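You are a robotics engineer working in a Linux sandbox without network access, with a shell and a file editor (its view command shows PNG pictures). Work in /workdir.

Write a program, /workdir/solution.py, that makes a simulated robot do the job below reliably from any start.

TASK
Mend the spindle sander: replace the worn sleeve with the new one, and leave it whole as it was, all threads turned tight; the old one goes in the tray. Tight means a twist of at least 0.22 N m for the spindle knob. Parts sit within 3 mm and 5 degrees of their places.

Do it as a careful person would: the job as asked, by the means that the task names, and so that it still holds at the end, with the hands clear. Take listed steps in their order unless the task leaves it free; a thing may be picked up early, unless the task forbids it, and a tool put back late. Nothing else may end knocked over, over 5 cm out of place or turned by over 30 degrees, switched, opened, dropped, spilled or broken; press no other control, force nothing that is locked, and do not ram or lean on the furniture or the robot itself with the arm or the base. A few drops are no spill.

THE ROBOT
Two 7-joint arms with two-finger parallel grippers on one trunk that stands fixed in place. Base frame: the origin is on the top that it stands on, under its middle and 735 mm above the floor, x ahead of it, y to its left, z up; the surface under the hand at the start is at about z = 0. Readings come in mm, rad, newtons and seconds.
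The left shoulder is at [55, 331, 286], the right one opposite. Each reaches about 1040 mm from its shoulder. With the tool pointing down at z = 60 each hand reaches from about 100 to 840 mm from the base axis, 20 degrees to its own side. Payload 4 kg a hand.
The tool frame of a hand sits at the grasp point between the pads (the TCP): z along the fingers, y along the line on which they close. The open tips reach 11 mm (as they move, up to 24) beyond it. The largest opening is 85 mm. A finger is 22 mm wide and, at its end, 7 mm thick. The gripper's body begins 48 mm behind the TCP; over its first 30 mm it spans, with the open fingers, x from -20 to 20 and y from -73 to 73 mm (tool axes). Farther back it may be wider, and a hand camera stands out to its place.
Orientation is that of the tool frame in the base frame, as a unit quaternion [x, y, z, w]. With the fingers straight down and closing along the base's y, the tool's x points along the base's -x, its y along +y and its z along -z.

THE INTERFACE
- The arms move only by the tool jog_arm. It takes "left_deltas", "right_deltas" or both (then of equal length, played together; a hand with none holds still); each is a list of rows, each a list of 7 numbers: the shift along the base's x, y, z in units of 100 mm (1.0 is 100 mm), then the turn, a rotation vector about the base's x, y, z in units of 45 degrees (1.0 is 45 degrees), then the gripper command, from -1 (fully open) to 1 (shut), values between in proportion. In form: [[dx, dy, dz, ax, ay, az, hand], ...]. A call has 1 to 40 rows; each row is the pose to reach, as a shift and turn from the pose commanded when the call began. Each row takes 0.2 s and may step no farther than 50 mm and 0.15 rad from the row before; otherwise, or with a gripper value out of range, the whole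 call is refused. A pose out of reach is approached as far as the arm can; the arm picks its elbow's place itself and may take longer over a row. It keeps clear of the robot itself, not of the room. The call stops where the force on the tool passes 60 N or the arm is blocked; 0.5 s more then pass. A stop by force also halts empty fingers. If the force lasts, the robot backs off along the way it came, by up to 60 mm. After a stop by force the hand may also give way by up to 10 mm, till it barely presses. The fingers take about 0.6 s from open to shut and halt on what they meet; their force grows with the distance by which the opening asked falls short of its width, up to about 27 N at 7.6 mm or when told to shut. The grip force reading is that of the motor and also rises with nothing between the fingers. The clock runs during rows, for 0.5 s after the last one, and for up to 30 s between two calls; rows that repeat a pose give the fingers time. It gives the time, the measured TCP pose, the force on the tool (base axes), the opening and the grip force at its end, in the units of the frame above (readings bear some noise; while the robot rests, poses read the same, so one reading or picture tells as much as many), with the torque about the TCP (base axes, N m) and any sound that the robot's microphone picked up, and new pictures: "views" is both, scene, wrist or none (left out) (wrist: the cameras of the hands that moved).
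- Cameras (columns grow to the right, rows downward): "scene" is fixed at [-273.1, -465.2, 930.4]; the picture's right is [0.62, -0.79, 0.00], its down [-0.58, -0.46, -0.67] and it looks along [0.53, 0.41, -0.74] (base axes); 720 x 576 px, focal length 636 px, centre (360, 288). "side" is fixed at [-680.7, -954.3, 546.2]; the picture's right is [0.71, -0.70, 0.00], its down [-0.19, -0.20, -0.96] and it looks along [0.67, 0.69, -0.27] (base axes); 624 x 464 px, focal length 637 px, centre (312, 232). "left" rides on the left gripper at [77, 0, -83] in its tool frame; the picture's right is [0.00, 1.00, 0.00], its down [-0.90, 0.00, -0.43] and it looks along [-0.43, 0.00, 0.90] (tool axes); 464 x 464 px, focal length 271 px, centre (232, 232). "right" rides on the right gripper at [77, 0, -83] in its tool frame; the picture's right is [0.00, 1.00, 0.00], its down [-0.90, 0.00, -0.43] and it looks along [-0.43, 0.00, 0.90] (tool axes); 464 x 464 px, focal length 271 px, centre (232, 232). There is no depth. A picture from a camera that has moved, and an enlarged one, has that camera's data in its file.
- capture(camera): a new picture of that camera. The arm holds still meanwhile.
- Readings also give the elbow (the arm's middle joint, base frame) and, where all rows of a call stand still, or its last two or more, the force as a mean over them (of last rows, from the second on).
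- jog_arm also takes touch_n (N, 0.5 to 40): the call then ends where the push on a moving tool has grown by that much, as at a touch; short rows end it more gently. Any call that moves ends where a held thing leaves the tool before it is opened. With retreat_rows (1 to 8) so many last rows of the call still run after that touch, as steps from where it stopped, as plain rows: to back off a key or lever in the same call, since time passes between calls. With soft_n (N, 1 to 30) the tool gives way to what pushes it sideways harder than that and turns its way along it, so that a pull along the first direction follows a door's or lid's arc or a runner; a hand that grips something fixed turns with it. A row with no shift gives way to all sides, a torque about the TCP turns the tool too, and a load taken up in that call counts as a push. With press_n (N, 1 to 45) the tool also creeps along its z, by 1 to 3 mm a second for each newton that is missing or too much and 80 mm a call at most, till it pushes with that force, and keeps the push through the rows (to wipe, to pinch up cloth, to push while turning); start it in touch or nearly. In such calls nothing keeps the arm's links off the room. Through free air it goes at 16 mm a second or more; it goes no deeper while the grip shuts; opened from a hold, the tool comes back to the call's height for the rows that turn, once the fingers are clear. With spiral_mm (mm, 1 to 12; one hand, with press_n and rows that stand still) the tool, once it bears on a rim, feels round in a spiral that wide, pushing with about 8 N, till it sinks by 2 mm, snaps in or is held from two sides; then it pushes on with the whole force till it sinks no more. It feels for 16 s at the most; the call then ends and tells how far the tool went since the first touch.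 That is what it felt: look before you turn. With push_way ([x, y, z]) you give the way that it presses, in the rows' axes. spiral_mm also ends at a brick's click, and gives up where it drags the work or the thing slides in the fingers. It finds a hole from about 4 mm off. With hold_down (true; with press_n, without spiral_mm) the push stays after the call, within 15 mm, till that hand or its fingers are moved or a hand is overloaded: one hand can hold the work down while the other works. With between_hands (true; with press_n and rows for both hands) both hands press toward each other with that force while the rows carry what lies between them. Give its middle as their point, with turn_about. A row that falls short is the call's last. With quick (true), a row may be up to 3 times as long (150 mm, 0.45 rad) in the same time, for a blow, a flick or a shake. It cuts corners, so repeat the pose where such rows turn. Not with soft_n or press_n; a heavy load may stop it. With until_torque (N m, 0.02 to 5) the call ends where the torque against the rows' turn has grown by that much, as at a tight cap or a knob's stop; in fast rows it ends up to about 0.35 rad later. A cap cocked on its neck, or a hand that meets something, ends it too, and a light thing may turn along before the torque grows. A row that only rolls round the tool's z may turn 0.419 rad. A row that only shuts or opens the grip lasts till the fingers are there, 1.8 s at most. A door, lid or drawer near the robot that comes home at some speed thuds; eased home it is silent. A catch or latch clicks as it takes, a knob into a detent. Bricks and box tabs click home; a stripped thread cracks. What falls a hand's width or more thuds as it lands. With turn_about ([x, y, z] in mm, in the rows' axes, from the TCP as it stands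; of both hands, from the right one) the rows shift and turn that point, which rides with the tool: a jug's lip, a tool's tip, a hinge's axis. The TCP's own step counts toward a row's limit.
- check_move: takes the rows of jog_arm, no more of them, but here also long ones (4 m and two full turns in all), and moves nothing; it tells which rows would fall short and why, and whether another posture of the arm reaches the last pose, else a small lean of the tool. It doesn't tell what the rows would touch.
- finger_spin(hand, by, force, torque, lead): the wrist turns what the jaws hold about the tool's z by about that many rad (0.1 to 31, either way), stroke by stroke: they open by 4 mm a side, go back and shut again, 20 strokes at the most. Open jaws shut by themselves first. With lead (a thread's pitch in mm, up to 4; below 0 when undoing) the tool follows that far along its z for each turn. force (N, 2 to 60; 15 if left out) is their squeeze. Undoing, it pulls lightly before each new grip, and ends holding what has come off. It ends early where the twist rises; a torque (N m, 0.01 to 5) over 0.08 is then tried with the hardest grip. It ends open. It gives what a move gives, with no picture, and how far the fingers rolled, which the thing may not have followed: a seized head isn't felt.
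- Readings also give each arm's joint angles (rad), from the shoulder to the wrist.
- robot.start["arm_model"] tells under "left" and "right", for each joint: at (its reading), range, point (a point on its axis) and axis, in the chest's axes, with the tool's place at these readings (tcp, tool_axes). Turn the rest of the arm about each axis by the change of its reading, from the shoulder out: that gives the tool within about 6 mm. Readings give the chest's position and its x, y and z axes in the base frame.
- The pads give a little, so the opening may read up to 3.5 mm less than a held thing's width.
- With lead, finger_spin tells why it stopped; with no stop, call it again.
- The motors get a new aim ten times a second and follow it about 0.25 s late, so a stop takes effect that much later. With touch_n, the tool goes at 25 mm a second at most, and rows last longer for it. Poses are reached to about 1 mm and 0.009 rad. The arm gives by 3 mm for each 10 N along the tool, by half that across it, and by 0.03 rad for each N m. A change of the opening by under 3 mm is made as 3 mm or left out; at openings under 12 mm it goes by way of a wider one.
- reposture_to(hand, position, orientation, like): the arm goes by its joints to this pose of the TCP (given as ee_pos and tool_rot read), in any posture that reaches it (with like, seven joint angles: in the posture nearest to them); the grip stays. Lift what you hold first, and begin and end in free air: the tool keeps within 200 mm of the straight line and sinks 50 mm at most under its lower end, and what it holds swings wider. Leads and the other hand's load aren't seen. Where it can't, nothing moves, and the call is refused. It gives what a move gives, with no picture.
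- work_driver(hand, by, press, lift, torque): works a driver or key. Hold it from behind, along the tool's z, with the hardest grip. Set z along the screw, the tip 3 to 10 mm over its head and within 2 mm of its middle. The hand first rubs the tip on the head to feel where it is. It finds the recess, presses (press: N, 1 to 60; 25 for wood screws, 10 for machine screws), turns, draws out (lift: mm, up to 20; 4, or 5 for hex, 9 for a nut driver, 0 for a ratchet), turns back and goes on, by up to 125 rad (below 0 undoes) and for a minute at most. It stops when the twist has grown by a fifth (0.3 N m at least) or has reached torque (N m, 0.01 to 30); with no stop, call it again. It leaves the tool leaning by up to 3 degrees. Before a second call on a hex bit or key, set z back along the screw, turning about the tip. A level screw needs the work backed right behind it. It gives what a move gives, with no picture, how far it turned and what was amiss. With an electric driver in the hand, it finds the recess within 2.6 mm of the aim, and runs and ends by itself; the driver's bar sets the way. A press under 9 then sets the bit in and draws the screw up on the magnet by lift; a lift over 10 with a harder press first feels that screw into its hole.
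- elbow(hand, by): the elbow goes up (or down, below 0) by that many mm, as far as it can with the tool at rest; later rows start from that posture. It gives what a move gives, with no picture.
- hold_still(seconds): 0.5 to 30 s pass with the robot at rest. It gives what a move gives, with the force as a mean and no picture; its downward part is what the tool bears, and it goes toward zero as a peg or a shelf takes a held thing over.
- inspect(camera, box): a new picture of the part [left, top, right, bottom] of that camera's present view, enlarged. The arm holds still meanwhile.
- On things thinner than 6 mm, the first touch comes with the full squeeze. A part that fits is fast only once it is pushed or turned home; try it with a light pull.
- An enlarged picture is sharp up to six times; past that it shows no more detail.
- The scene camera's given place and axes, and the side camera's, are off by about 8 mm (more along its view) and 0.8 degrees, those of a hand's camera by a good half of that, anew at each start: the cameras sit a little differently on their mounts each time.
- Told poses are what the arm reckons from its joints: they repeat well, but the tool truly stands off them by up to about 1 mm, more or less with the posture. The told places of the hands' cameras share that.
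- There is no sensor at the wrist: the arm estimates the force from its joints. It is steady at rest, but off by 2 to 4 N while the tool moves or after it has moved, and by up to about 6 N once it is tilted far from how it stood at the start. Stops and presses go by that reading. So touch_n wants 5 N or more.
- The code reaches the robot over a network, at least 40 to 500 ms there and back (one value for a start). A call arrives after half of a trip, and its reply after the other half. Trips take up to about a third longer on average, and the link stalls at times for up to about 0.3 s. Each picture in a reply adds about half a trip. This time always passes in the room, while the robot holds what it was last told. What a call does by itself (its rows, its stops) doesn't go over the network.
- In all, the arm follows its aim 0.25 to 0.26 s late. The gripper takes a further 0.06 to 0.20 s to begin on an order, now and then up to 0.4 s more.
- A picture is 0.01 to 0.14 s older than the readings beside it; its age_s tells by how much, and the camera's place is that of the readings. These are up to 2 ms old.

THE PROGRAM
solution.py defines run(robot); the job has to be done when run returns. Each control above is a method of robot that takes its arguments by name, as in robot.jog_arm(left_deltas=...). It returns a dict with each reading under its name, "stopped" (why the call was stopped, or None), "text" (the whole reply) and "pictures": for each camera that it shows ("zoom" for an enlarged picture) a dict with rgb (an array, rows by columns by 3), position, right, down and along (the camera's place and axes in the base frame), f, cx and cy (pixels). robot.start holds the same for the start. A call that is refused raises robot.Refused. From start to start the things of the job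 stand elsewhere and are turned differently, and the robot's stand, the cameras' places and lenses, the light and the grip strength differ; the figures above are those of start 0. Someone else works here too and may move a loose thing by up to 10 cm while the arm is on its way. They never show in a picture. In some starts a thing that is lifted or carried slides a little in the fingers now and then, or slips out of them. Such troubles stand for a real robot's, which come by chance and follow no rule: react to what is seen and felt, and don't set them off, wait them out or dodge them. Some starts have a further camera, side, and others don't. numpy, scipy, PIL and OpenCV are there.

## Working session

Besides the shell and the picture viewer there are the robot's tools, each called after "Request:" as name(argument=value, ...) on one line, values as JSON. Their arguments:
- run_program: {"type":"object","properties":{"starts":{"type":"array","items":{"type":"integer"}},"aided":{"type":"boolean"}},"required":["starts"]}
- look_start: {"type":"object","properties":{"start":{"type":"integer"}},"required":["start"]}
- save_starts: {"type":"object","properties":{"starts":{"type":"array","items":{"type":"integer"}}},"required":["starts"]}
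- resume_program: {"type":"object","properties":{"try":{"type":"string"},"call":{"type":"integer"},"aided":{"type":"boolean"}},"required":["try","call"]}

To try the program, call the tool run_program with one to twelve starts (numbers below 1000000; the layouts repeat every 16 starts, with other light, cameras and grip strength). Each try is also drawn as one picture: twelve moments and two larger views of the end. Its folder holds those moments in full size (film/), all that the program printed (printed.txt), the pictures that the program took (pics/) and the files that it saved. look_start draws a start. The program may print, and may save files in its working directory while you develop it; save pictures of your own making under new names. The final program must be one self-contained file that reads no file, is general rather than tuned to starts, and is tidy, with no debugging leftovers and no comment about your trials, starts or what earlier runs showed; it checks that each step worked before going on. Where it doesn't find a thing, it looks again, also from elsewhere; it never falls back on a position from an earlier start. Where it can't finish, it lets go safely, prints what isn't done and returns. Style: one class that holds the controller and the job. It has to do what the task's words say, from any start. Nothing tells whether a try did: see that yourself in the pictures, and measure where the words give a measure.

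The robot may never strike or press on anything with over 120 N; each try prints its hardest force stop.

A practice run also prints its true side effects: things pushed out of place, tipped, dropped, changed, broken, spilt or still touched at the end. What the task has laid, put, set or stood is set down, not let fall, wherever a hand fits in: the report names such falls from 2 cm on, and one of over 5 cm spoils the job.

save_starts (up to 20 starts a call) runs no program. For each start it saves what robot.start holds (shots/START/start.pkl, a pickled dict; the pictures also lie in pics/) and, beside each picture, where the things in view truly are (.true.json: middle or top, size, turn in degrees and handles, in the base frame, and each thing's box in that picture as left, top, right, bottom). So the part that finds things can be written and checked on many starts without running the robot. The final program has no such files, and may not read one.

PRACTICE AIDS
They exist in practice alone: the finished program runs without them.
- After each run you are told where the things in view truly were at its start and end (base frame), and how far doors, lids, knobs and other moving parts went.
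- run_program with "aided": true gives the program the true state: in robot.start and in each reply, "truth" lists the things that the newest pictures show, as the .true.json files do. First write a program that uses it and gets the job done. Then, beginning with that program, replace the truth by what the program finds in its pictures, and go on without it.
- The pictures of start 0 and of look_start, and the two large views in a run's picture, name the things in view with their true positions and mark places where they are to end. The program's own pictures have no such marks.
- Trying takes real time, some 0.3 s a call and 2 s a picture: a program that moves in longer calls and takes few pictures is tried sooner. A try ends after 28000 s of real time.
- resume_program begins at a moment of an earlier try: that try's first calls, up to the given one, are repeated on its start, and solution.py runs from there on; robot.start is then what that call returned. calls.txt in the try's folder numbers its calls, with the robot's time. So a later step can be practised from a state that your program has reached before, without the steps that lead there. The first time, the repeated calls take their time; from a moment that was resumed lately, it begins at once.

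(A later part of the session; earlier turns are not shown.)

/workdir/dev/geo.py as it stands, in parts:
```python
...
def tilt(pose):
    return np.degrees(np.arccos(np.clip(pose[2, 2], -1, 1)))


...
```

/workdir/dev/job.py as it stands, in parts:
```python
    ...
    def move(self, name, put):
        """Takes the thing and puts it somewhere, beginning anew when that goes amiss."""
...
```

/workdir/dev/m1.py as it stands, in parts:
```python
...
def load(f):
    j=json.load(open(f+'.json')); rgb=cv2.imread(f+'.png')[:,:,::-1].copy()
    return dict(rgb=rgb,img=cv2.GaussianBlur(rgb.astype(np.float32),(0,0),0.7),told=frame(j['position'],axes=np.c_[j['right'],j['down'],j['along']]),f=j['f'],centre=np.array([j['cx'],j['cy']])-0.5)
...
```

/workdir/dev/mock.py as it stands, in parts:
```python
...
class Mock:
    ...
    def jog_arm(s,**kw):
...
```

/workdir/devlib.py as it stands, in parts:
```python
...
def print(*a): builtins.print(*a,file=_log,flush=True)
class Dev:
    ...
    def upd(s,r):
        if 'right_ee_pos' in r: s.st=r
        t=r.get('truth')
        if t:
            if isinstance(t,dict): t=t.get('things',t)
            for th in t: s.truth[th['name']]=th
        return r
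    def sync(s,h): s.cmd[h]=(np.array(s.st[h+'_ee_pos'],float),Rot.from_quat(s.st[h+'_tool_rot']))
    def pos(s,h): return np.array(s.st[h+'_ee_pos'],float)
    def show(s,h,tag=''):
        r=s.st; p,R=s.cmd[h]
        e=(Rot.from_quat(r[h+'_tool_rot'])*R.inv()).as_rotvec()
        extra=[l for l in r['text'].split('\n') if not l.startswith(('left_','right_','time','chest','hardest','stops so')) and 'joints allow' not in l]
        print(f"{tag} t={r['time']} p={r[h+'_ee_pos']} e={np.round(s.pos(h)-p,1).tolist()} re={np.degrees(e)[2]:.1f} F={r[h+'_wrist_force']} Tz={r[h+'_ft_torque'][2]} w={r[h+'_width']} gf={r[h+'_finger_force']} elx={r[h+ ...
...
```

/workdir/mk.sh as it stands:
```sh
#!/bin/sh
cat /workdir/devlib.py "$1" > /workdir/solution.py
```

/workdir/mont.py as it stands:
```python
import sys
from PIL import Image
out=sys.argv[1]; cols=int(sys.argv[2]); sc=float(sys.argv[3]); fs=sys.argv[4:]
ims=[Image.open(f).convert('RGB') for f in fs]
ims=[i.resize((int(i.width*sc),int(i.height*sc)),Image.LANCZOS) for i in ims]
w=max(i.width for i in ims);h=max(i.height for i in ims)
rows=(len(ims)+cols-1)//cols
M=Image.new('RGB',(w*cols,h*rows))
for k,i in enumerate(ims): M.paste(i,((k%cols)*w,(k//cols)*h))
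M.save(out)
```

```bash
cd /workdir; for r in runs/022_start25 runs/023_start21; do grep "^a=" $r/log.txt | sed 's/t=[0-9.]* //; s/elx=[-0-9]*//; s/re=[-0-9.]* //' | cut -c1-170; done
```

```text
a=15 p=[186.0, 132.8, 172.6] e=[0.0, 0.8, 0.6] F=[-0.7, 0.6, 1.1] Tz=0.01 w=40.1 gf=40.2  []
a=7.5 p=[185.9, 132.5, 178.0] e=[-0.1, 0.5, 6.0] F=[-0.8, 0.4, 0.5] Tz=-0.02 w=40.1 gf=40.3  ['stopped in row 9 (right hand): TOUCH']
a=22 p=[186.0, 132.3, 171.9] e=[0.0, 0.3, -0.1] F=[-0.3, 0.8, 2.2] Tz=0.08 w=40.1 gf=39.8  []
a=30 p=[185.8, 131.9, 178.0] e=[-0.2, -0.1, 6.0] F=[-1.6, 1.1, -1.0] Tz=0.18 w=40.1 gf=40.0  ['stopped in row 9 (right hand): TOUCH']
a=-7 p=[186.6, 131.9, 171.5] e=[0.6, -0.1, -0.5] F=[-2.7, 0.1, 1.3] Tz=0.1 w=40.1 gf=39.6  []
a=0 p=[185.8, 132.4, 174.6] e=[-0.2, 0.4, 2.6] F=[-0.2, -1.1, 4.4] Tz=0.24 w=40.1 gf=39.5  []
a=15 p=[186.3, 31.8, 177.6] e=[0.3, -0.2, 5.6] F=[-1.3, -1.7, 0.1] Tz=0.0 w=38.7 gf=40.2  ['stopped in row 9 (right hand): TOUCH']
a=7.5 p=[186.1, 32.1, 178.9] e=[0.1, 0.1, 6.9] F=[0.6, -0.9, 2.9] Tz=0.01 w=38.7 gf=39.8  ['stopped in row 8 (right hand): TOUCH']
a=22 p=[185.3, 32.3, 181.1] e=[-0.7, 0.3, 9.1] F=[-0.7, -0.9, 1.1] Tz=-0.07 w=38.7 gf=39.8  ['stopped in row 7 (right hand): TOUCH']
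a=30 p=[186.3, 31.8, 179.1] e=[0.3, -0.2, 7.1] F=[-0.7, -2.0, 1.3] Tz=0.01 w=38.7 gf=39.4  ['stopped in row 8 (right hand): TOUCH']
a=-7 p=[185.9, 31.8, 180.8] e=[-0.1, -0.2, 8.8] F=[0.4, -1.1, 0.9] Tz=-0.18 w=38.7 gf=40.5  ['stopped in row 7 (right hand): TOUCH']
a=0 p=[186.2, 31.7, 179.2] e=[0.2, -0.3, 7.2] F=[-0.1, -3.9, 2.1] Tz=-0.15 w=38.7 gf=40.2  ['stopped in row 8 (right hand): TOUCH']
```

```bash
cd /workdir/runs; cat > /tmp/w.py <<'E'
import pickle,numpy as np,sys
sys.path.insert(0,'/workdir/dev')
from geo import *
np.set_printoptions(precision=1,suppress=True)
for s in (21,23,24,26,27,30):
    R=pickle.load(open(f'/workdir/runs/018_start{s}/records.pkl','rb')); k=0
    for r in R:
        if r['tag']=='gauge new sleeve' and k<5:
            k+=1;t=r['truth'].get(r['held']); 
            print(s,r['width'],np.array(t['centre'])-r['tool'][:3,3],t['tilt'],t['yaw'],t['foot_top_z'],round(180-tilt(r['tool']),1))
E
python3 /tmp/w.py
```

```text
21 38.7 [  0.    0.5 -32.1] 0 104.0 [25.0, 99.0] 27.5
21 38.7 [  0.1   0.4 -31.7] 1 98.0 [158.0, 233.0] 28.1
21 38.7 [  0.1   0.1 -32.4] 0 98.0 [120.0, 194.0] 27.1
21 38.7 [ -1.    0.8 -31.8] 1 98.0 [121.0, 195.0] 27.6
21 38.7 [ -0.3   1.  -31.6] 0 98.0 [120.0, 195.0] 27.2
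23 40.5 [  0.4   0.  -32.4] 0 -28.0 [25.0, 99.0] 27.9
23 40.5 [  0.6   0.  -32.3] 0 -28.0 [65.0, 139.0] 27.8
23 40.5 [  0.2  -0.2 -32.8] 0 -28.0 [105.0, 179.0] 27.9
23 40.5 [  0.1   0.2 -32. ] 0 -37.0 [158.0, 232.0] 28.0
23 40.5 [  0.2   0.1 -32.1] 0 -37.0 [120.0, 194.0] 27.5
24 41.7 [ -0.4  -0.3 -32.1] 0 -54.0 [25.0, 100.0] 27.9
24 41.7 [ -0.5   0.6 -32. ] 0 -37.0 [158.0, 233.0] 28.2
26 41.6 [  0.5  -0.4 -32.1] 0 -25.0 [25.0, 99.0] 28.0
26 41.6 [  0.4   0.2 -31.7] 0 -8.0 [158.0, 233.0] 27.9
27 40.3 [ -0.4  -0.5 -32.1] 0 -167.0 [25.0, 99.0] 15.0
27 40.3 [  0.2  -0.2 -31.7] 0 -172.0 [159.0, 233.0] 14.9
27 40.3 [  0.6  -0.3 -32.1] 0 -172.0 [121.0, 195.0] 14.9
27 40.3 [ -0.2  -0.2 -32.1] 0 -172.0 [120.0, 195.0] 15.0
27 40.0 [  0.4  -0.5 -32.2] 0 -172.0 [119.0, 194.0] 14.8
30 40.2 [ -0.6   0.1 -32.1] 0 -12.0 [25.0, 99.0] 14.8
30 39.9 [ -0.2   0.5 -32.4] 0 -12.0 [65.0, 139.0] 14.8
30 39.9 [  0.4   0.6 -32.3] 0 -12.0 [105.0, 179.0] 14.8
30 39.9 [  0.    1.3 -32.2] 0 -12.0 [145.0, 219.0] 14.8
30 40.2 [ -0.6  -1.  -32. ] 0 158.0 [159.0, 233.0] 14.6
```

```bash
cd /workdir; cat > e13.py <<'E'
def run(robot):
    d=Dev(robot); h='right'; d.g[h]=1
    x=186; y=132 if d.pos(h)[1]>100 else 32
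    R0=d.cmd[h][1]
    def begin(a=0):
        d.move(h,pos=[x,y,188],R=Rot.from_euler('z',a,degrees=True)*R0,step=15,hold=1,tag='-')
        return d.move(h,pos=[x,y,172],step=2,touch_n=7,tag='a touch')['stopped']
    def rows(rs,tag,**k):
        d.upd(d.r.jog_arm(right_deltas=[[float(v) for v in (r[0]/100,r[1]/100,r[2]/100,0,0,r[3]/45,1)] for r in rs],**k)); d.show(h,'a '+tag); d.sync(h)
    def on():
        d.move(h,d=[0,0,-20],step=3,touch_n=7,tag='a on')
    for rad in (1.5,3):
        if begin():
            rows([(rad*np.cos(t),rad*np.sin(t),-2,0) for t in np.arange(16)*np.pi/4]+[(0,0,-2,0)],f'circle{rad}'); on()
    if begin():
        rows([(0,0,-2,a) for a in (0,5,10,15,20,15,10,5,0,-5,-10,-15,-20,-15,-10,-5,0)],'twist'); on()
    if begin():
        rows([(0,0,0,0)]*2,'spiral',press_n=8,spiral_mm=3,push_way=[0,0,-1])
    d.move(h,pos=[x,y,200],step=15,tag='-')
E
sh mk.sh e13.py
```

```text
(no output)
```

Request:
resume_program(try="018_start21", call=154, aided=true)

```text
start 21: the program ran to its end; ended at 332 s after 15 calls; force stops 0; side effects: spindle sleeve is still touched; picture: runs/024_start21/film.png
truly, at the start (base frame, mm): new sleeve middle [125.0, -157.0, 37.0], turned 104.0 degrees; drum washer middle [186.0, 32.0, 116.0], turned -97.0 degrees; brass collar middle [186.0, 32.0, 127.0], turned -97.0 degrees; spindle guard middle [218.0, 29.0, 101.0], turned -97.0 degrees; spindle knob middle [186.0, 32.0, 147.0], turned -97.0 degrees; worn sleeve middle [186.0, 32.0, 73.0], turned -97.0 degrees; worn tray top [268.0, 259.0, 6.0], turned -97.0 degrees; tray middle [268.0, 259.0, 18.0], turned -97.0 degrees; leaflet middle [290.0, -313.0, 133.0], turned -96.0 degrees
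truly, at the end (base frame, mm): rubber drum middle [187.0, 32.0, 74.0], turned -82.0 degrees; new sleeve middle [185.0, 32.0, 168.0], turned 98.0 degrees; drum washer middle [99.0, 195.0, 4.0], turned 128.0 degrees; spindle guard middle [349.0, 17.0, 69.0], turned 174.0 degrees; spindle knob middle [133.0, 99.0, 45.0], turned -50.0 degrees; worn sleeve middle [267.0, 259.0, 43.0], turned -82.0 degrees; worn tray top [268.0, 259.0, 6.0], turned -97.0 degrees; tray middle [268.0, 259.0, 18.0], turned -97.0 degrees; leaflet middle [290.0, -313.0, 133.0], turned -96.0 degrees
```

Request:
resume_program(try="018_start25", call=170, aided=true)

```text
start 25: the program ran to its end; ended at 374 s after 13 calls; force stops 0; side effects: spindle sleeve is still touched; picture: runs/025_start25/film.png
truly, at the start (base frame, mm): new sleeve middle [23.0, 97.0, 37.0], turned -144.0 degrees; drum washer middle [186.0, 132.0, 116.0], turned -97.0 degrees; brass collar middle [186.0, 132.0, 127.0], turned -97.0 degrees; spindle guard middle [218.0, 129.0, 101.0], turned -97.0 degrees; spindle knob middle [186.0, 132.0, 147.0], turned -97.0 degrees; worn sleeve middle [186.0, 132.0, 73.0], turned -97.0 degrees; worn tray top [268.0, 359.0, 6.0], turned -97.0 degrees; tray middle [268.0, 359.0, 18.0], turned -97.0 degrees; leaflet middle [269.0, -229.0, 133.0], turned -96.0 degrees
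truly, at the end (base frame, mm): rubber drum middle [186.0, 132.0, 74.0], turned -95.0 degrees; new sleeve middle [186.0, 133.0, 169.0], turned -142.0 degrees; drum washer middle [381.0, 244.0, 4.0], turned 38.0 degrees; brass collar middle [221.0, 52.0, 39.0], turned -96.0 degrees; spindle guard middle [351.0, 116.0, 69.0], turned 173.0 degrees; spindle knob middle [133.0, 199.0, 45.0], turned -141.0 degrees; worn sleeve middle [268.0, 359.0, 43.0], turned -82.0 degrees; worn tray top [268.0, 359.0, 6.0], turned -97.0 degrees; tray middle [268.0, 359.0, 18.0], turned -97.0 degrees; leaflet middle [269.0, -229.0, 133.0], turned -96.0 degrees
```

```bash
cd /workdir; for r in runs/024_start21 runs/025_start25; do echo; grep "^a" $r/log.txt | sed 's/t=[0-9.]* //; s/elx=[-0-9]*//; s/re=[-0-9.]* //;s/e=[^F]*F/F/' | cut -c1-260; done
```

```text
a touch p=[186.2, 32.0, 179.1] F=[-0.5, -2.0, 1.8] Tz=-0.03 w=38.7 gf=39.8  ['stopped in row 8 (right hand): TOUCH']
a circle1.5 p=[186.0, 31.9, 178.3] F=[1.5, -1.1, 4.3] Tz=-0.21 w=40.0 gf=43.7  []
a on p=[186.1, 31.8, 178.3] F=[0.7, -1.6, 2.4] Tz=-0.23 w=40.0 gf=43.6  ['stopped in row 2 (right hand): TOUCH']
a touch p=[186.3, 32.0, 178.4] F=[-0.1, -2.7, 2.1] Tz=-0.15 w=40.0 gf=43.7  ['stopped in row 8 (right hand): TOUCH']
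a circle3 p=[186.2, 32.1, 178.3] F=[0.1, -3.2, 6.2] Tz=-0.05 w=40.0 gf=44.1  []
a on p=[186.3, 32.2, 178.4] F=[-0.5, -2.0, 2.3] Tz=-0.05 w=40.0 gf=44.0  ['stopped in row 3 (right hand): TOUCH']
a touch p=[186.1, 31.7, 178.2] F=[0.3, -2.5, 1.3] Tz=-0.29 w=39.6 gf=43.5  ['stopped in row 8 (right hand): TOUCH']
a twist p=[185.9, 31.7, 175.9] F=[4.6, -1.9, -1.7] Tz=-0.19 w=39.6 gf=43.5  []
a on p=[185.8, 31.4, 156.6] F=[4.1, -0.8, 3.3] Tz=-0.05 w=39.6 gf=43.8  []
a touch p=[185.8, 31.9, 173.1] F=[2.8, -1.0, 2.5] Tz=-0.21 w=39.6 gf=43.6  []

a touch p=[185.7, 132.4, 178.1] F=[-0.6, 1.4, 0.3] Tz=-0.02 w=40.1 gf=39.6  ['stopped in row 9 (right hand): TOUCH']
a circle1.5 p=[186.1, 132.7, 177.9] F=[-1.8, -0.1, 4.7] Tz=-0.1 w=40.1 gf=39.6  []
a on p=[186.4, 132.6, 177.8] F=[-1.6, 0.0, 0.3] Tz=-0.11 w=40.1 gf=39.8  ['stopped in row 3 (right hand): TOUCH']
a touch p=[185.7, 132.4, 178.1] F=[-0.5, 0.3, 2.1] Tz=-0.07 w=40.1 gf=39.1  ['stopped in row 8 (right hand): TOUCH']
a circle3 p=[185.9, 132.2, 178.2] F=[-0.4, 0.0, 4.0] Tz=0.16 w=40.1 gf=38.7  []
a on p=[186.1, 132.2, 177.7] F=[-1.7, 0.3, -0.5] Tz=0.16 w=40.8 gf=40.7  ['stopped in row 3 (right hand): TOUCH']
a touch p=[185.7, 132.4, 172.3] F=[-2.0, 2.0, 1.7] Tz=0.04 w=40.8 gf=40.6  []
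a touch p=[185.9, 131.9, 172.2] F=[-0.3, -0.8, -0.8] Tz=0.19 w=40.8 gf=41.3  []
```

```bash
cd /workdir/runs; f() { sed 's/t=[0-9.]* //; s/head pan.*\]//; s/Tz=[-0-9.]*//' | cut -c1-190; }; sed -n '/^TAKE new/,/^Traceback/p' 018_start20/log.txt | f; echo; sed -n '/^TAKE new/,/^TAKE washer/p' 018_start23/log.txt | f | sed -n '6,16p'; echo;  sed -n '/^TAKE new/,/^TAKE washer/p' 018_start30/log.txt | f | sed -n '1,22p'; echo; tail -40 018_start23/log.txt | f | head -24
```

```text
TAKE new sleeve
  149 jog31 p=[52.2, -113.3, 123.7] y=94 l=15.2 F=[0.2, 0.1, -1.6]  w=61.5 el=[-159 -177  611] q7=-2.24
  151 jog2 p=[50.7, -113.1, 123.8] y=94 l=15.0 F=[-0.2, 0.2, -0.4]  w=61.5 el=[-160 -179  611] q7=-2.24
  152 jog11 p=[50.4, -112.8, 69.1] y=94 l=14.8 F=[-0.1, 0.9, 0.0]  w=61.5 el=[-163 -131  583] q7=-2.11
  154 jog2 p=[50.2, -112.6, 69.5] y=94 l=14.7 F=[0.1, 1.0, 0.2]  w=41.6 el=[-163 -132  583] q7=-2.11
  155 jog3 p=[50.7, -113.1, 94.1] y=94 l=14.7 F=[-1.0, -0.8, -0.6]  w=41.6 el=[-160 -154  599] q7=-2.17
FIT new sleeve
  157 elb0 p=[50.7, -112.7, 94.4] y=94 l=14.7 F=[-1.0, 0.0, -0.2]  w=41.6 el=[   9 -173  673] q7=-2.88 right hand out of reach, approached as far as the arm can: row 1
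INTERRUPTED in fit no clear way was found
RECOVER new sleeve
  158 jog4 p=[51.0, -112.8, 134.6] y=94 l=14.7 F=[0.1, 0.9, -1.1]  w=41.6 el=[  19 -216  689] q7=-2.94
  159 elb0 p=[51.0, -112.9, 134.4] y=94 l=14.7 F=[0.1, 0.9, -1.2]  w=41.6 el=[  19 -216  689] q7=-2.94 right hand out of reach, approached as far as the arm can: row 1
FIT new sleeve
INTERRUPTED in fit no clear way was found
RECOVER new sleeve
  161 jog4 p=[50.6, -112.9, 174.8] y=94 l=14.8 F=[-1.5, 0.5, -0.2]  w=30.4 el=[  32 -254  699] q7=-3.01 stopped in row 4 (right hand): the held thing left the tool; the commanded pose is now
  162 elb0 p=[50.6, -112.9, 174.7] y=94 l=15.0 F=[-1.4, 0.0, -0.4]  w=0.0 el=[  32 -253  699] q7=-3.01 right hand out of reach, approached as far as the arm can: row 1
FIT new sleeve
SLID new sleeve [-28.7   0.7 101.2] {'name': 'new sleeve', 'centre': [50.0, -112.0, 37.0], 'size': [43.0, 43.0, 74.0], 'yaw': 156.0, 'tilt': 0, 'foot_top_z': [0.0, 74.0]}
INTERRUPTED in fit no clear way was found
RECOVER new sleeve
  164 jog4 p=[50.4, -112.8, 215.1] y=94 l=15.0 F=[-1.3, 1.2, 0.0]  w=0.0 el=[  45 -284  704] q7=-3.06
INTERRUPTED in recover the new sleeve left the fingers
Traceback (most recent call last):

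  150 jog3 p=[355.6, 121.0, 94.4] y=-88 l=27.9 F=[0.3, 0.4, -1.8]  w=40.5 el=[222   3 485] q7=0.47
FIT new sleeve
INTERRUPTED in fit no clear way was found
RECOVER new sleeve
  152 jog4 p=[355.4, 121.0, 134.3] y=-88 l=27.8 F=[0.1, -0.5, -0.8]  w=40.5 el=[218  -5 501] q7=0.48
FIT new sleeve
INTERRUPTED in fit no clear way was found
RECOVER new sleeve
  154 jog4 p=[355.8, 121.2, 174.8] y=-88 l=27.9 F=[0.2, 0.0, 0.2]  w=40.5 el=[216 -11 512] q7=0.50
FIT new sleeve
  156 jog12 p=[184.9, 81.8, 227.0] y=-97 l=28.0 F=[-0.4, 0.6, -1.0]  w=40.5 el=[134 -63 603] q7=0.12

TAKE new sleeve
  145 jog33 p=[41.4, -91.0, 123.9] y=93 l=15.0 F=[2.2, -0.1, -0.1]  w=61.6 el=[ 169 -171  660] q7=2.65
  147 jog2 p=[40.4, -90.2, 123.8] y=93 l=15.2 F=[2.9, 0.8, -0.7]  w=61.6 el=[ 171 -169  658] q7=2.66
  148 jog11 p=[40.9, -91.5, 68.9] y=93 l=15.0 F=[3.3, -1.3, -2.1]  w=61.6 el=[ 170 -118  632] q7=2.54
  150 jog2 p=[41.0, -91.3, 69.3] y=93 l=14.8 F=[3.4, -1.6, -1.8]  w=39.9 el=[ 169 -118  633] q7=2.54
  151 jog3 p=[41.6, -91.1, 94.1] y=93 l=14.8 F=[2.1, -0.3, -2.8]  w=40.2 el=[ 171 -143  646] q7=2.60
FIT new sleeve
  153 elb0 p=[41.4, -91.6, 94.0] y=93 l=14.7 F=[1.8, 0.1, -1.5]  w=39.9 el=[ 122 -152  662] q7=2.81 right hand out of reach, approached as far as the arm can: row 1
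INTERRUPTED in fit no clear way was found
RECOVER new sleeve
  154 jog4 p=[41.3, -91.7, 134.8] y=93 l=14.8 F=[1.2, -1.1, -3.7]  w=39.9 el=[ 120 -192  679] q7=2.87
  155 elb0 p=[41.2, -91.5, 134.4] y=93 l=14.8 F=[1.7, -1.2, -2.1]  w=39.9 el=[  83 -197  684] q7=3.02 right hand out of reach, approached as far as the arm can: row 1
FIT new sleeve
INTERRUPTED in fit no clear way was found
RECOVER new sleeve
  157 jog4 p=[41.6, -91.6, 174.3] y=93 l=14.8 F=[2.0, -0.5, -3.4]  w=39.9 el=[  81 -232  694] q7=3.05
FIT new sleeve
INTERRUPTED in fit no clear way was found
RECOVER new sleeve
  159 jog4 p=[41.0, -91.3, 214.2] y=93 l=14.8 F=[1.4, -0.5, -1.5]  w=39.9 el=[  78 -262  701] q7=3.07
FIT new sleeve
  161 jog29 p=[186.6, 32.0, 228.0] y=-97 l=14.6 F=[1.9, -0.1, -2.2]  w=40.2 el=[  80 -287  704] q7=0.36

  248 jog28 p=[186.0, 82.2, 165.7] y=-1 l=0.2 F=[0.6, -0.6, 0.0]  w=57.6 el=[ 183 -175  658] q7=1.59
  249 jog2 p=[186.1, 81.9, 166.1] y=-1 l=0.1 F=[1.1, -0.7, 0.0]  w=40.0 el=[ 183 -175  658] q7=1.59
  250 jog40 p=[185.8, 81.9, 165.4] y=-159 l=0.1 F=[0.6, -1.3, -0.1]  w=40.0 el=[  95 -151  665] q7=-0.81 stopped in row 30 (right hand): the torque grew by the amount asked; the commanded po
  251 jog2 p=[185.8, 81.9, 165.4] y=-159 l=0.1 F=[1.1, -1.3, -0.6]  w=57.6 el=[  95 -151  665] q7=-0.80
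  252 jog1 p=[185.8, 81.9, 165.3] y=-159 l=0.1 F=[1.2, -1.3, -0.8]  w=57.6 el=[  95 -151  665] q7=-0.80
  253 jog9 p=[186.6, 81.9, 164.7] y=-87 l=0.1 F=[2.4, -0.5, -0.9]  w=57.6 el=[ 137 -164  665] q7=0.28
  254 jog2 p=[186.0, 81.7, 164.8] y=-87 l=0.2 F=[1.6, -0.3, -1.1]  w=40.0 el=[ 137 -164  665] q7=0.28
  255 fin0 p=[186.0, 81.7, 164.5] y=-97 l=0.2 F=[0.4, -1.1, -1.0]  w=58.8 el=[ 132 -162  665] q7=0.12 fingers rolled: 0.035 strokes: 2 stopped: the twist at the wrist rose to the torque aske
  256 fin0 p=[186.1, 82.0, 164.0] y=-123 l=0.3 F=[0.1, -0.6, -0.4]  w=59.2 el=[ 121 -158  665] q7=-0.28 fingers rolled: 0.367 strokes: 2 stopped: the twist at the wrist rose to the torque as
  257 jog4 p=[185.9, 81.5, 209.4] y=-123 l=0.3 F=[-0.1, 0.3, -2.3]  w=59.2 el=[ 114 -182  676] q7=-0.28
TAKE guard
  258 jog13 p=[344.4, 18.7, 186.8] y=-97 l=0.3 F=[0.4, -0.8, -0.6]  w=69.2 el=[ 189 -197  663] q7=0.53
  262 jog7 p=[185.6, 82.0, 330.3] y=-97 l=0.2 F=[0.0, -0.3, -0.9]  w=69.2 el=[ 111 -221  689] q7=0.14
SEARCH guard {'name': 'spindle guard', 'centre': [359.0, 164.0, 24.0], 'size': [50.0, 116.0, 137.0], 'yaw': 175.0, 'tilt': 64, 'foot_top_z': [-58.0, 106.0]}
  264 jog8 p=[359.4, 164.2, 169.0] y=-90 l=0.3 F=[0.5, -1.1, -0.8]  w=69.2 el=[227 -98 594] q7=0.49
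  266 jog11 p=[358.7, 163.8, 170.1] y=-20 l=0.2 F=[1.5, -0.7, -0.7]  w=69.2 el=[ 264 -116  585] q7=1.57
Traceback (most recent call last):
  File "solution.py", line 870, in run
    try: m.run(); log('DONE'); m.snap('end')
         ~~~~~^^
  File "solution.py", line 763, in run
    self.move(name, put)
    ~~~~~~~~~^^^^^^^^^^^
  File "solution.py", line 740, in move
```

```bash
cd /workdir/runs; f() { sed 's/t=[0-9.]* //; s/head pan.*\]//; s/Tz=[-0-9.]*//' | cut -c1-220; }; grep -H "heard" 018_start*/log.txt | sed 's/.*start//; s/log.txt//; s/p=.*heard/heard/' | cut -c1-100; cat > /tmp/w.py <<'E'
import pickle,numpy as np,sys
for s in (20,21,22,23,24,25,26,27,28,29,30):
    R=pickle.load(open(f'/workdir/runs/018_start{s}/records.pkl','rb')); last={}; prev=None
    for r in R:
        for n,t in r['truth'].items():
            if n in last and n!=r['held'] and not last[n][2] and (np.linalg.norm(np.subtract(t['centre'],last[n][0]['centre']))>3):
                print(s,n,'n',last[n][1],'->',r['n'],r['tag'],last[n][0]['centre'],t['centre'],t['tilt'])
            last[n]=(t,r['n'],n==r['held'])
        if r['held'] in last: last[r['held']]=last[r['held']][:2]+(True,)
E
python3 /tmp/w.py
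```

```text
29/:  98 jog2 t=220.7 heard: thud
23 guard n 151 -> 153 gauge new sleeve [348.0, 52.0, 69.0] [349.0, 55.0, 72.0] 3
23 guard n 153 -> 155 gauge new sleeve [349.0, 55.0, 72.0] [351.0, 71.0, 85.0] 22
23 guard n 155 -> 157 gauge new sleeve [351.0, 71.0, 85.0] [359.0, 164.0, 24.0] 64
29 knob n 35 -> 106 confirm knob [186.0, 32.0, 147.0] [42.0, 52.0, 16.0] 54
```

```bash
cd /workdir/runs; f() { sed 's/head pan.*\]//; s/Tz=[-0-9.]*//; s/el=.*q7=[-0-9.]*//; s/; the commanded.*//' | cut -c1-200; }; for s in 22 25 30; do echo == $s; grep -B6 -A1 "left the fingers" 018_start$s/log.txt | f | head -9; done; echo; grep -B8 "^SLID" 018_start24/log.txt | f; for s in 22 24 25 26 27 30; do grep " fin0" 018_start$s/log.txt | sed 's/.*fingers rolled/rolled/' | cut -c1-120 | tr '\n' '|'; echo; done; cat 018_start22/printed.txt | head; grep -h "head pan" 018_start*/log.txt | sed 's/.*head pan/head pan/' | cut -c1-34 | sort | uniq -c
```

```text
== 22
  175 jog2 t=381.8 p=[239.1, 202.7, 96.5] y=-97 l=0.2 F=[1.1, -0.9, -1.3]  w=44.8 
  176 jog8 t=384.3 p=[240.2, 201.2, 56.9] y=-97 l=0.0 F=[0.8, -0.7, -0.4]  w=44.8 
  178 jog2 t=386.5 p=[240.3, 201.9, 57.8] y=-97 l=0.2 F=[0.5, -0.1, 0.5]  w=26.0 
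  179 jog3 t=388.0 p=[240.4, 201.3, 81.9] y=-97 l=0.3 F=[0.6, -0.2, -1.5]  w=26.0 
FIT collar
  181 jog11 t=390.6 p=[240.0, 201.4, 185.3] y=-97 l=0.2 F=[1.4, 0.4, -1.6]  w=0.0  stopped in row 6 (right hand): the held thing left the tool
INTERRUPTED in fit the collar left the fingers
RECOVER collar
== 25
  117 jog2 t=250.0 p=[186.5, 130.9, 189.4] y=-97 l=0.3 F=[-1.9, -0.3, -0.3]  w=64.8 
  118 jog11 t=253.0 p=[185.2, 133.1, 134.4] y=-97 l=0.5 F=[-0.7, -1.3, -0.8]  w=64.8 
  120 jog2 t=255.4 p=[186.1, 133.0, 134.7] y=-97 l=0.4 F=[-0.4, 0.5, 0.7]  w=46.1 
  121 jog4 t=257.1 p=[185.6, 132.6, 181.7] y=-97 l=0.4 F=[-1.9, -0.4, -1.0]  w=46.1 
SET_ASIDE washer
  123 jog17 t=261.9 p=[363.8, 232.1, 48.1] y=-52 l=0.2 F=[-0.9, -0.3, -0.5]  w=0.0  stopped in row 17 (right hand): the held thing left the tool
INTERRUPTED in set_aside the washer left the fingers
RECOVER washer
== 30
  284 jog2 t=639.2 p=[344.7, -19.0, 186.7] y=-97 l=0.2 F=[1.8, 1.3, -1.9]  w=69.3 
  285 jog14 t=642.8 p=[345.2, -18.5, 118.1] y=-97 l=0.6 F=[-0.1, 0.2, -2.6]  w=69.3 
  287 jog2 t=644.8 p=[345.1, -18.5, 118.4] y=-97 l=0.5 F=[-0.1, 0.2, -2.5]  w=50.0 
  288 jog3 t=646.1 p=[345.2, -18.5, 143.5] y=-97 l=0.5 F=[0.9, -0.4, -4.1]  w=50.0 
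FIT guard
  290 jog17 t=648.2 p=[334.4, -13.8, 185.2] y=-87 l=0.3 F=[2.7, -0.9, -1.2]  w=5.6  stopped in row 5 (right hand): the held thing left the tool
INTERRUPTED in fit the guard left the fingers
RECOVER guard

  85 jog2 t=178.9 p=[187.7, 32.2, 174.2] y=28 l=0.2 F=[-1.6, -1.1, -0.5]  w=56.8 
  86 jog1 t=179.6 p=[187.7, 32.2, 174.2] y=28 l=0.2 F=[-1.4, -1.0, -0.5]  w=56.8 
  87 jog28 t=185.8 p=[181.4, 31.9, 172.4] y=101 l=0.3 F=[0.3, -0.5, -0.8]  w=56.8 
  88 jog2 t=187.7 p=[186.3, 33.0, 173.8] y=101 l=0.5 F=[6.9, 0.3, -0.8]  w=40.0 
  89 jog27 t=193.7 p=[187.5, 32.2, 174.7] y=29 l=0.5 F=[8.9, 1.3, 0.1]  w=40.0 
  90 jog2 t=194.6 p=[182.0, 31.9, 176.5] y=29 l=0.2 F=[-0.5, 1.0, -0.5]  w=40.0 
  91 jog2 t=195.6 p=[181.4, 31.8, 190.6] y=29 l=0.3 F=[-1.6, -0.3, -0.7]  w=40.0 
SET_ASIDE knob
SLID knob [4.7 0.8 0.5] {'name': 'spindle knob', 'centre': [180.0, 32.0, 172.0], 'size': [40.0, 38.0, 26.0], 'yaw': 49.0, 'tilt': 1, 'foot_top_z': [159.0, 185.0]}
rolled: 0.349 strokes: 2 stopped: the twist at the wrist rose to the torque asked for|rolled: 0.105 strokes: 2 stopped: the twist at the wrist rose to the torque asked for|
rolled: 0.367 strokes: 2 stopped: the twist at the wrist rose to the torque asked for|rolled: 0.017 strokes: 2 stopped: the twist at the wrist rose to the torque asked for|
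rolled: 1.204 strokes: 2|rolled: 0.716 strokes: 2 stopped: the twist at the wrist rose to the torque asked for|rolled: 0.017 strokes: 2 stopped: the twist at the wrist rose to the torque asked for|
rolled: 0.192 strokes: 2 stopped: the twist at the wrist rose to the torque asked for|rolled: 0.279 strokes: 2 stopped: the twist at the wrist rose to the torque asked for|
rolled: 1.204 strokes: 2|rolled: 1.204 strokes: 2|rolled: 0.332 strokes: 2 stopped: the twist at the wrist rose to the torque asked for|rolled: 0.017 strokes: 2 stopped: the twist at the wrist rose to the torque asked for|
rolled: 0.192 strokes: 2 stopped: the twist at the wrist rose to the torque asked for|rolled: 0.017 strokes: 2 stopped: the twist at the wrist rose to the torque asked for|
    104 head pan, tilt: [0.255, 1.175]
      1 head pan, tilt: [0.255, 1.175] sto
```

Request:
save_starts(starts=[28,33,20,21,22,23,24,25,26,27,29,30,31,32,34,35,36,37,38,39])

```text
shots/28: start.pkl, pics/000_scene.true.json, pics/000_right.true.json, pics/000_left.true.json, pics/000_side.true.json
shots/33: start.pkl, pics/000_scene.true.json, pics/000_right.true.json, pics/000_left.true.json, pics/000_side.true.json
shots/20: start.pkl, pics/000_scene.true.json, pics/000_right.true.json, pics/000_left.true.json, pics/000_side.true.json
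shots/21: start.pkl, pics/000_scene.true.json, pics/000_right.true.json, pics/000_left.true.json, pics/000_side.true.json
shots/22: start.pkl, pics/000_scene.true.json, pics/000_right.true.json, pics/000_left.true.json, pics/000_side.true.json
shots/23: start.pkl, pics/000_scene.true.json, pics/000_right.true.json, pics/000_left.true.json, pics/000_side.true.json
shots/24: start.pkl, pics/000_scene.true.json, pics/000_right.true.json, pics/000_left.true.json, pics/000_side.true.json
shots/25: start.pkl, pics/000_scene.true.json, pics/000_right.true.json, pics/000_left.true.json, pics/000_side.true.json
shots/26: start.pkl, pics/000_scene.true.json, pics/000_right.true.json, pics/000_left.true.json, pics/000_side.true.json
shots/27: start.pkl, pics/000_scene.true.json, pics/000_right.true.json, pics/000_left.true.json, pics/000_side.true.json
shots/29: start.pkl, pics/000_scene.true.json, pics/000_right.true.json, pics/000_left.true.json, pics/000_side.true.json
shots/30: start.pkl, pics/000_scene.true.json, pics/000_right.true.json, pics/000_left.true.json, pics/000_side.true.json
shots/31: start.pkl, pics/000_scene.true.json, pics/000_right.true.json, pics/000_left.true.json, pics/000_side.true.json
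shots/32: start.pkl, pics/000_scene.true.json, pics/000_right.true.json, pics/000_left.true.json, pics/000_side.true.json
shots/34: start.pkl, pics/000_scene.true.json, pics/000_right.true.json, pics/000_left.true.json, pics/000_side.true.json
shots/35: start.pkl, pics/000_scene.true.json, pics/000_right.true.json, pics/000_left.true.json, pics/000_side.true.json
shots/36: start.pkl, pics/000_scene.true.json, pics/000_right.true.json, pics/000_left.true.json, pics/000_side.true.json
shots/37: start.pkl, pics/000_scene.true.json, pics/000_right.true.json, pics/000_left.true.json, pics/000_side.true.json
shots/38: start.pkl, pics/000_scene.true.json, pics/000_right.true.json, pics/000_left.true.json, pics/000_side.true.json
shots/39: start.pkl, pics/000_scene.true.json, pics/000_right.true.json, pics/000_left.true.json, pics/000_side.true.json
```

```bash
cd /workdir; python3 mont.py pics/a.png 4 0.45 shots/{28,33,20,22,23,24,25,26,27,29,31,32,34,35,36,37}/pics/000_scene.png
```

```text
(no output)
```

View /workdir/pics/a.png

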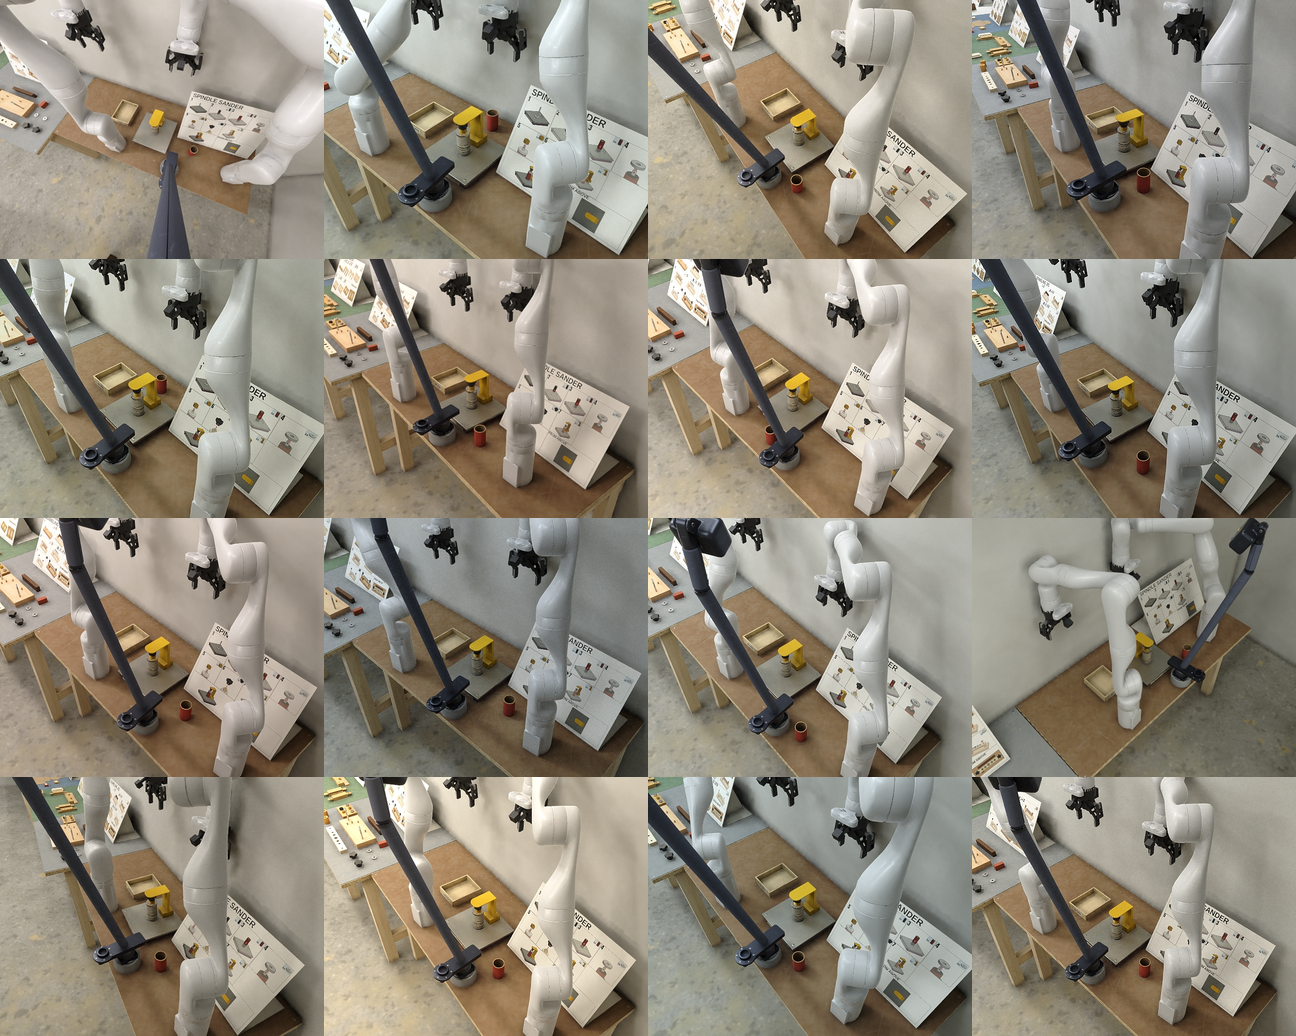

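```bash
cd /workdir; cat > dev/rec.py <<'E'
import pickle,sys,cv2,numpy as np
def load(run): return pickle.load(open(f'/workdir/runs/{run}/records.pkl','rb'))
def rgb(r): return cv2.imdecode(r['rgb'],1)
def sheet(ims,cols,out='/workdir/pics/a.png',size=None):
    if size: ims=[cv2.resize(i,(size,size),interpolation=cv2.INTER_AREA) for i in ims]
    ims=list(ims)+[np.zeros_like(ims[0])]*(-len(ims)%cols)
    cv2.imwrite(out,np.vstack([np.hstack(ims[i:i+cols]) for i in range(0,len(ims),cols)])[:,:,::-1])
def label(im,t):
    im=im.copy(); cv2.putText(im,t,(4,18),0,0.6,(0,0,0),3); cv2.putText(im,t,(4,18),0,0.6,(0,255,255),1); return im
if __name__=='__main__':
    R=load(sys.argv[1]); a,b=int(sys.argv[2]),int(sys.argv[3]); print(len(R))
    sheet([label(rgb(r),f"{i} {r['tag']}") for i,r in list(enumerate(R))[a:b]],int(sys.argv[4]),size=int(sys.argv[5]))
E
python3 dev/rec.py 018_start26 0 28 6 290
```

```text
53
```

View /workdir/pics/a.png

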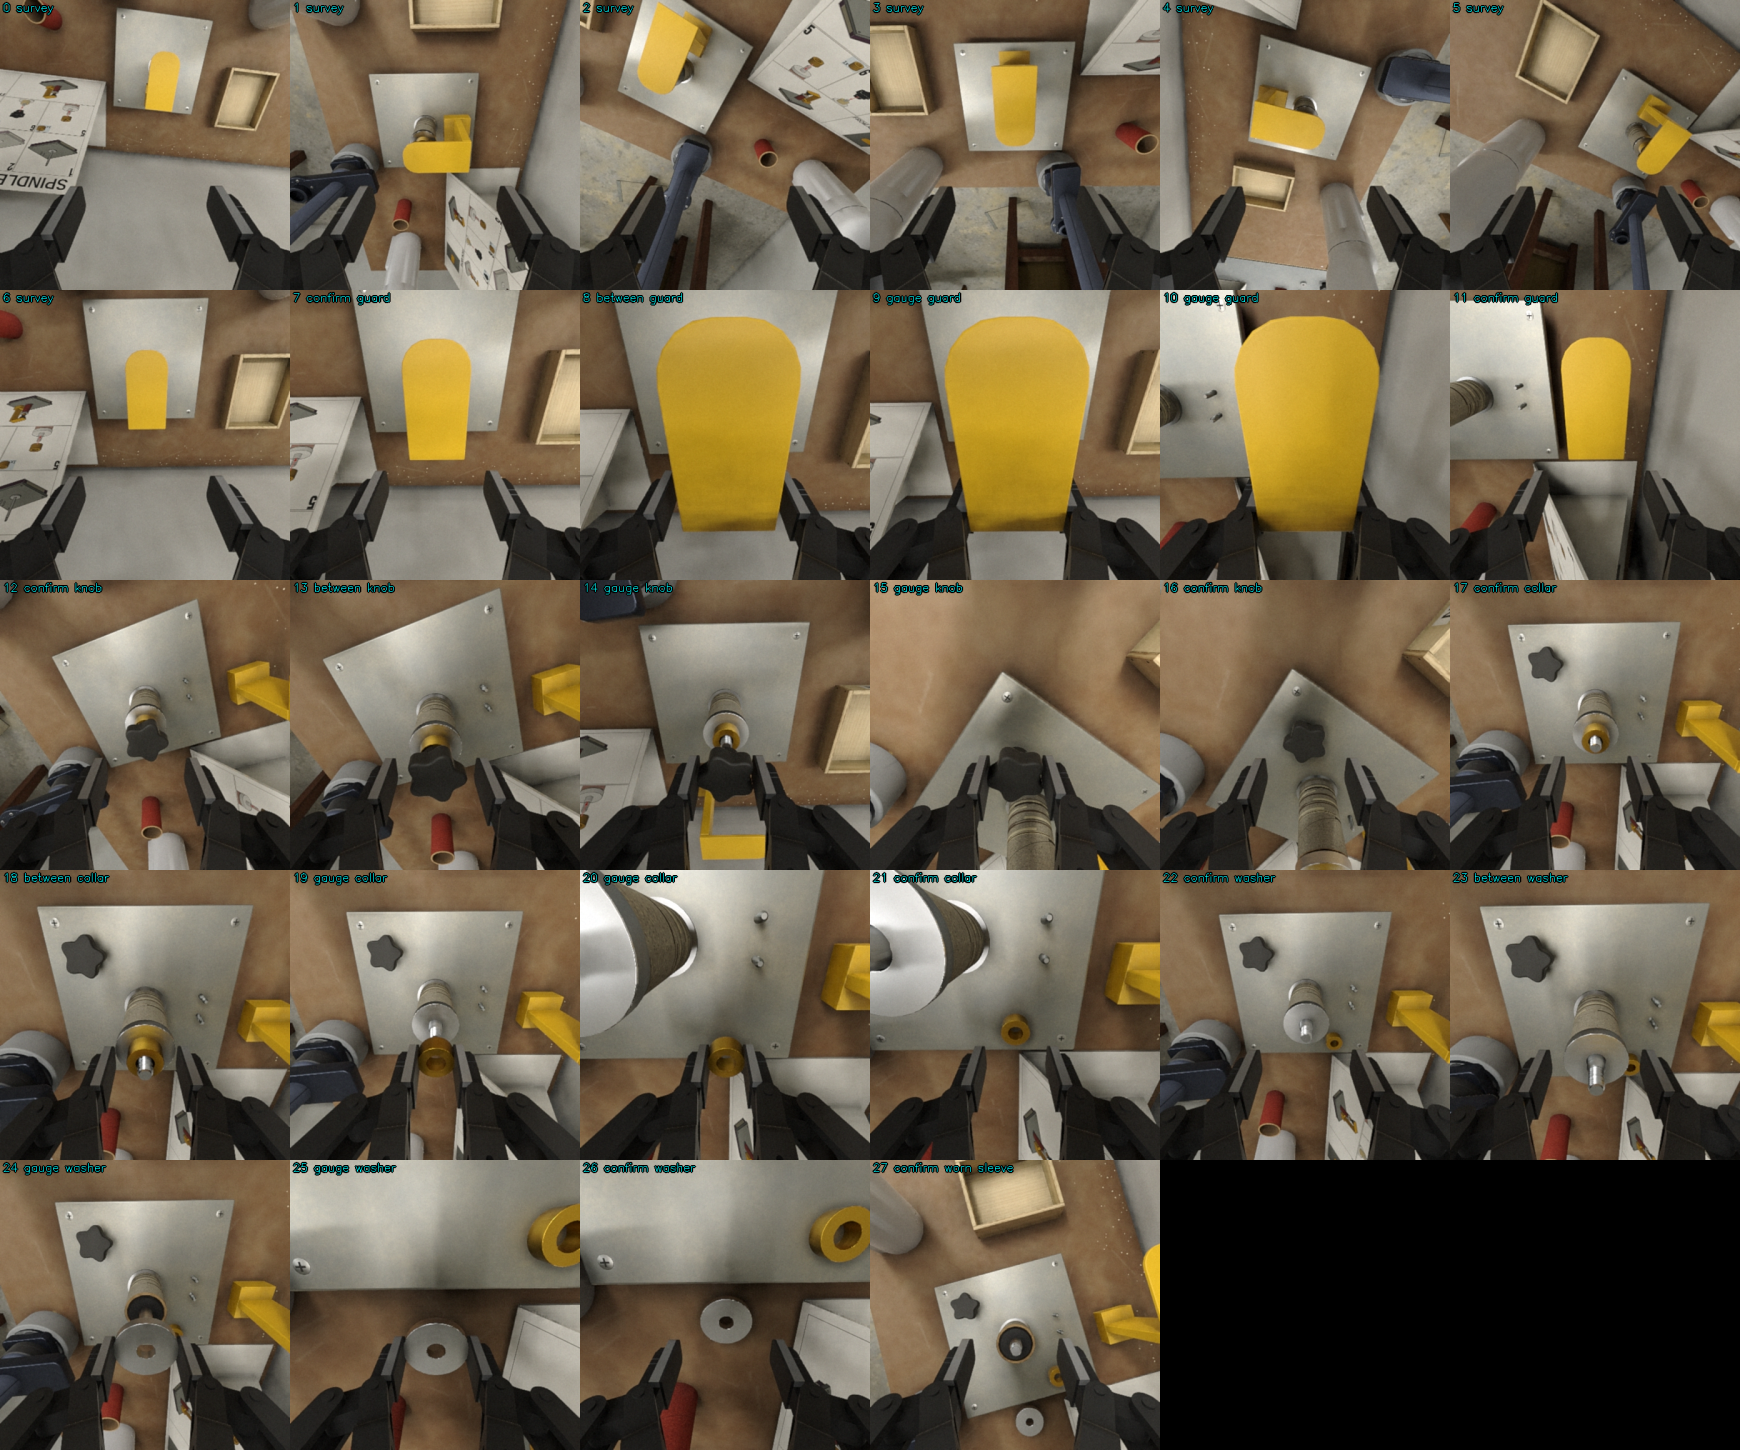

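```bash
cd /workdir; python3 dev/rec.py 018_start25 28 90 8 217
```

```text
73
```

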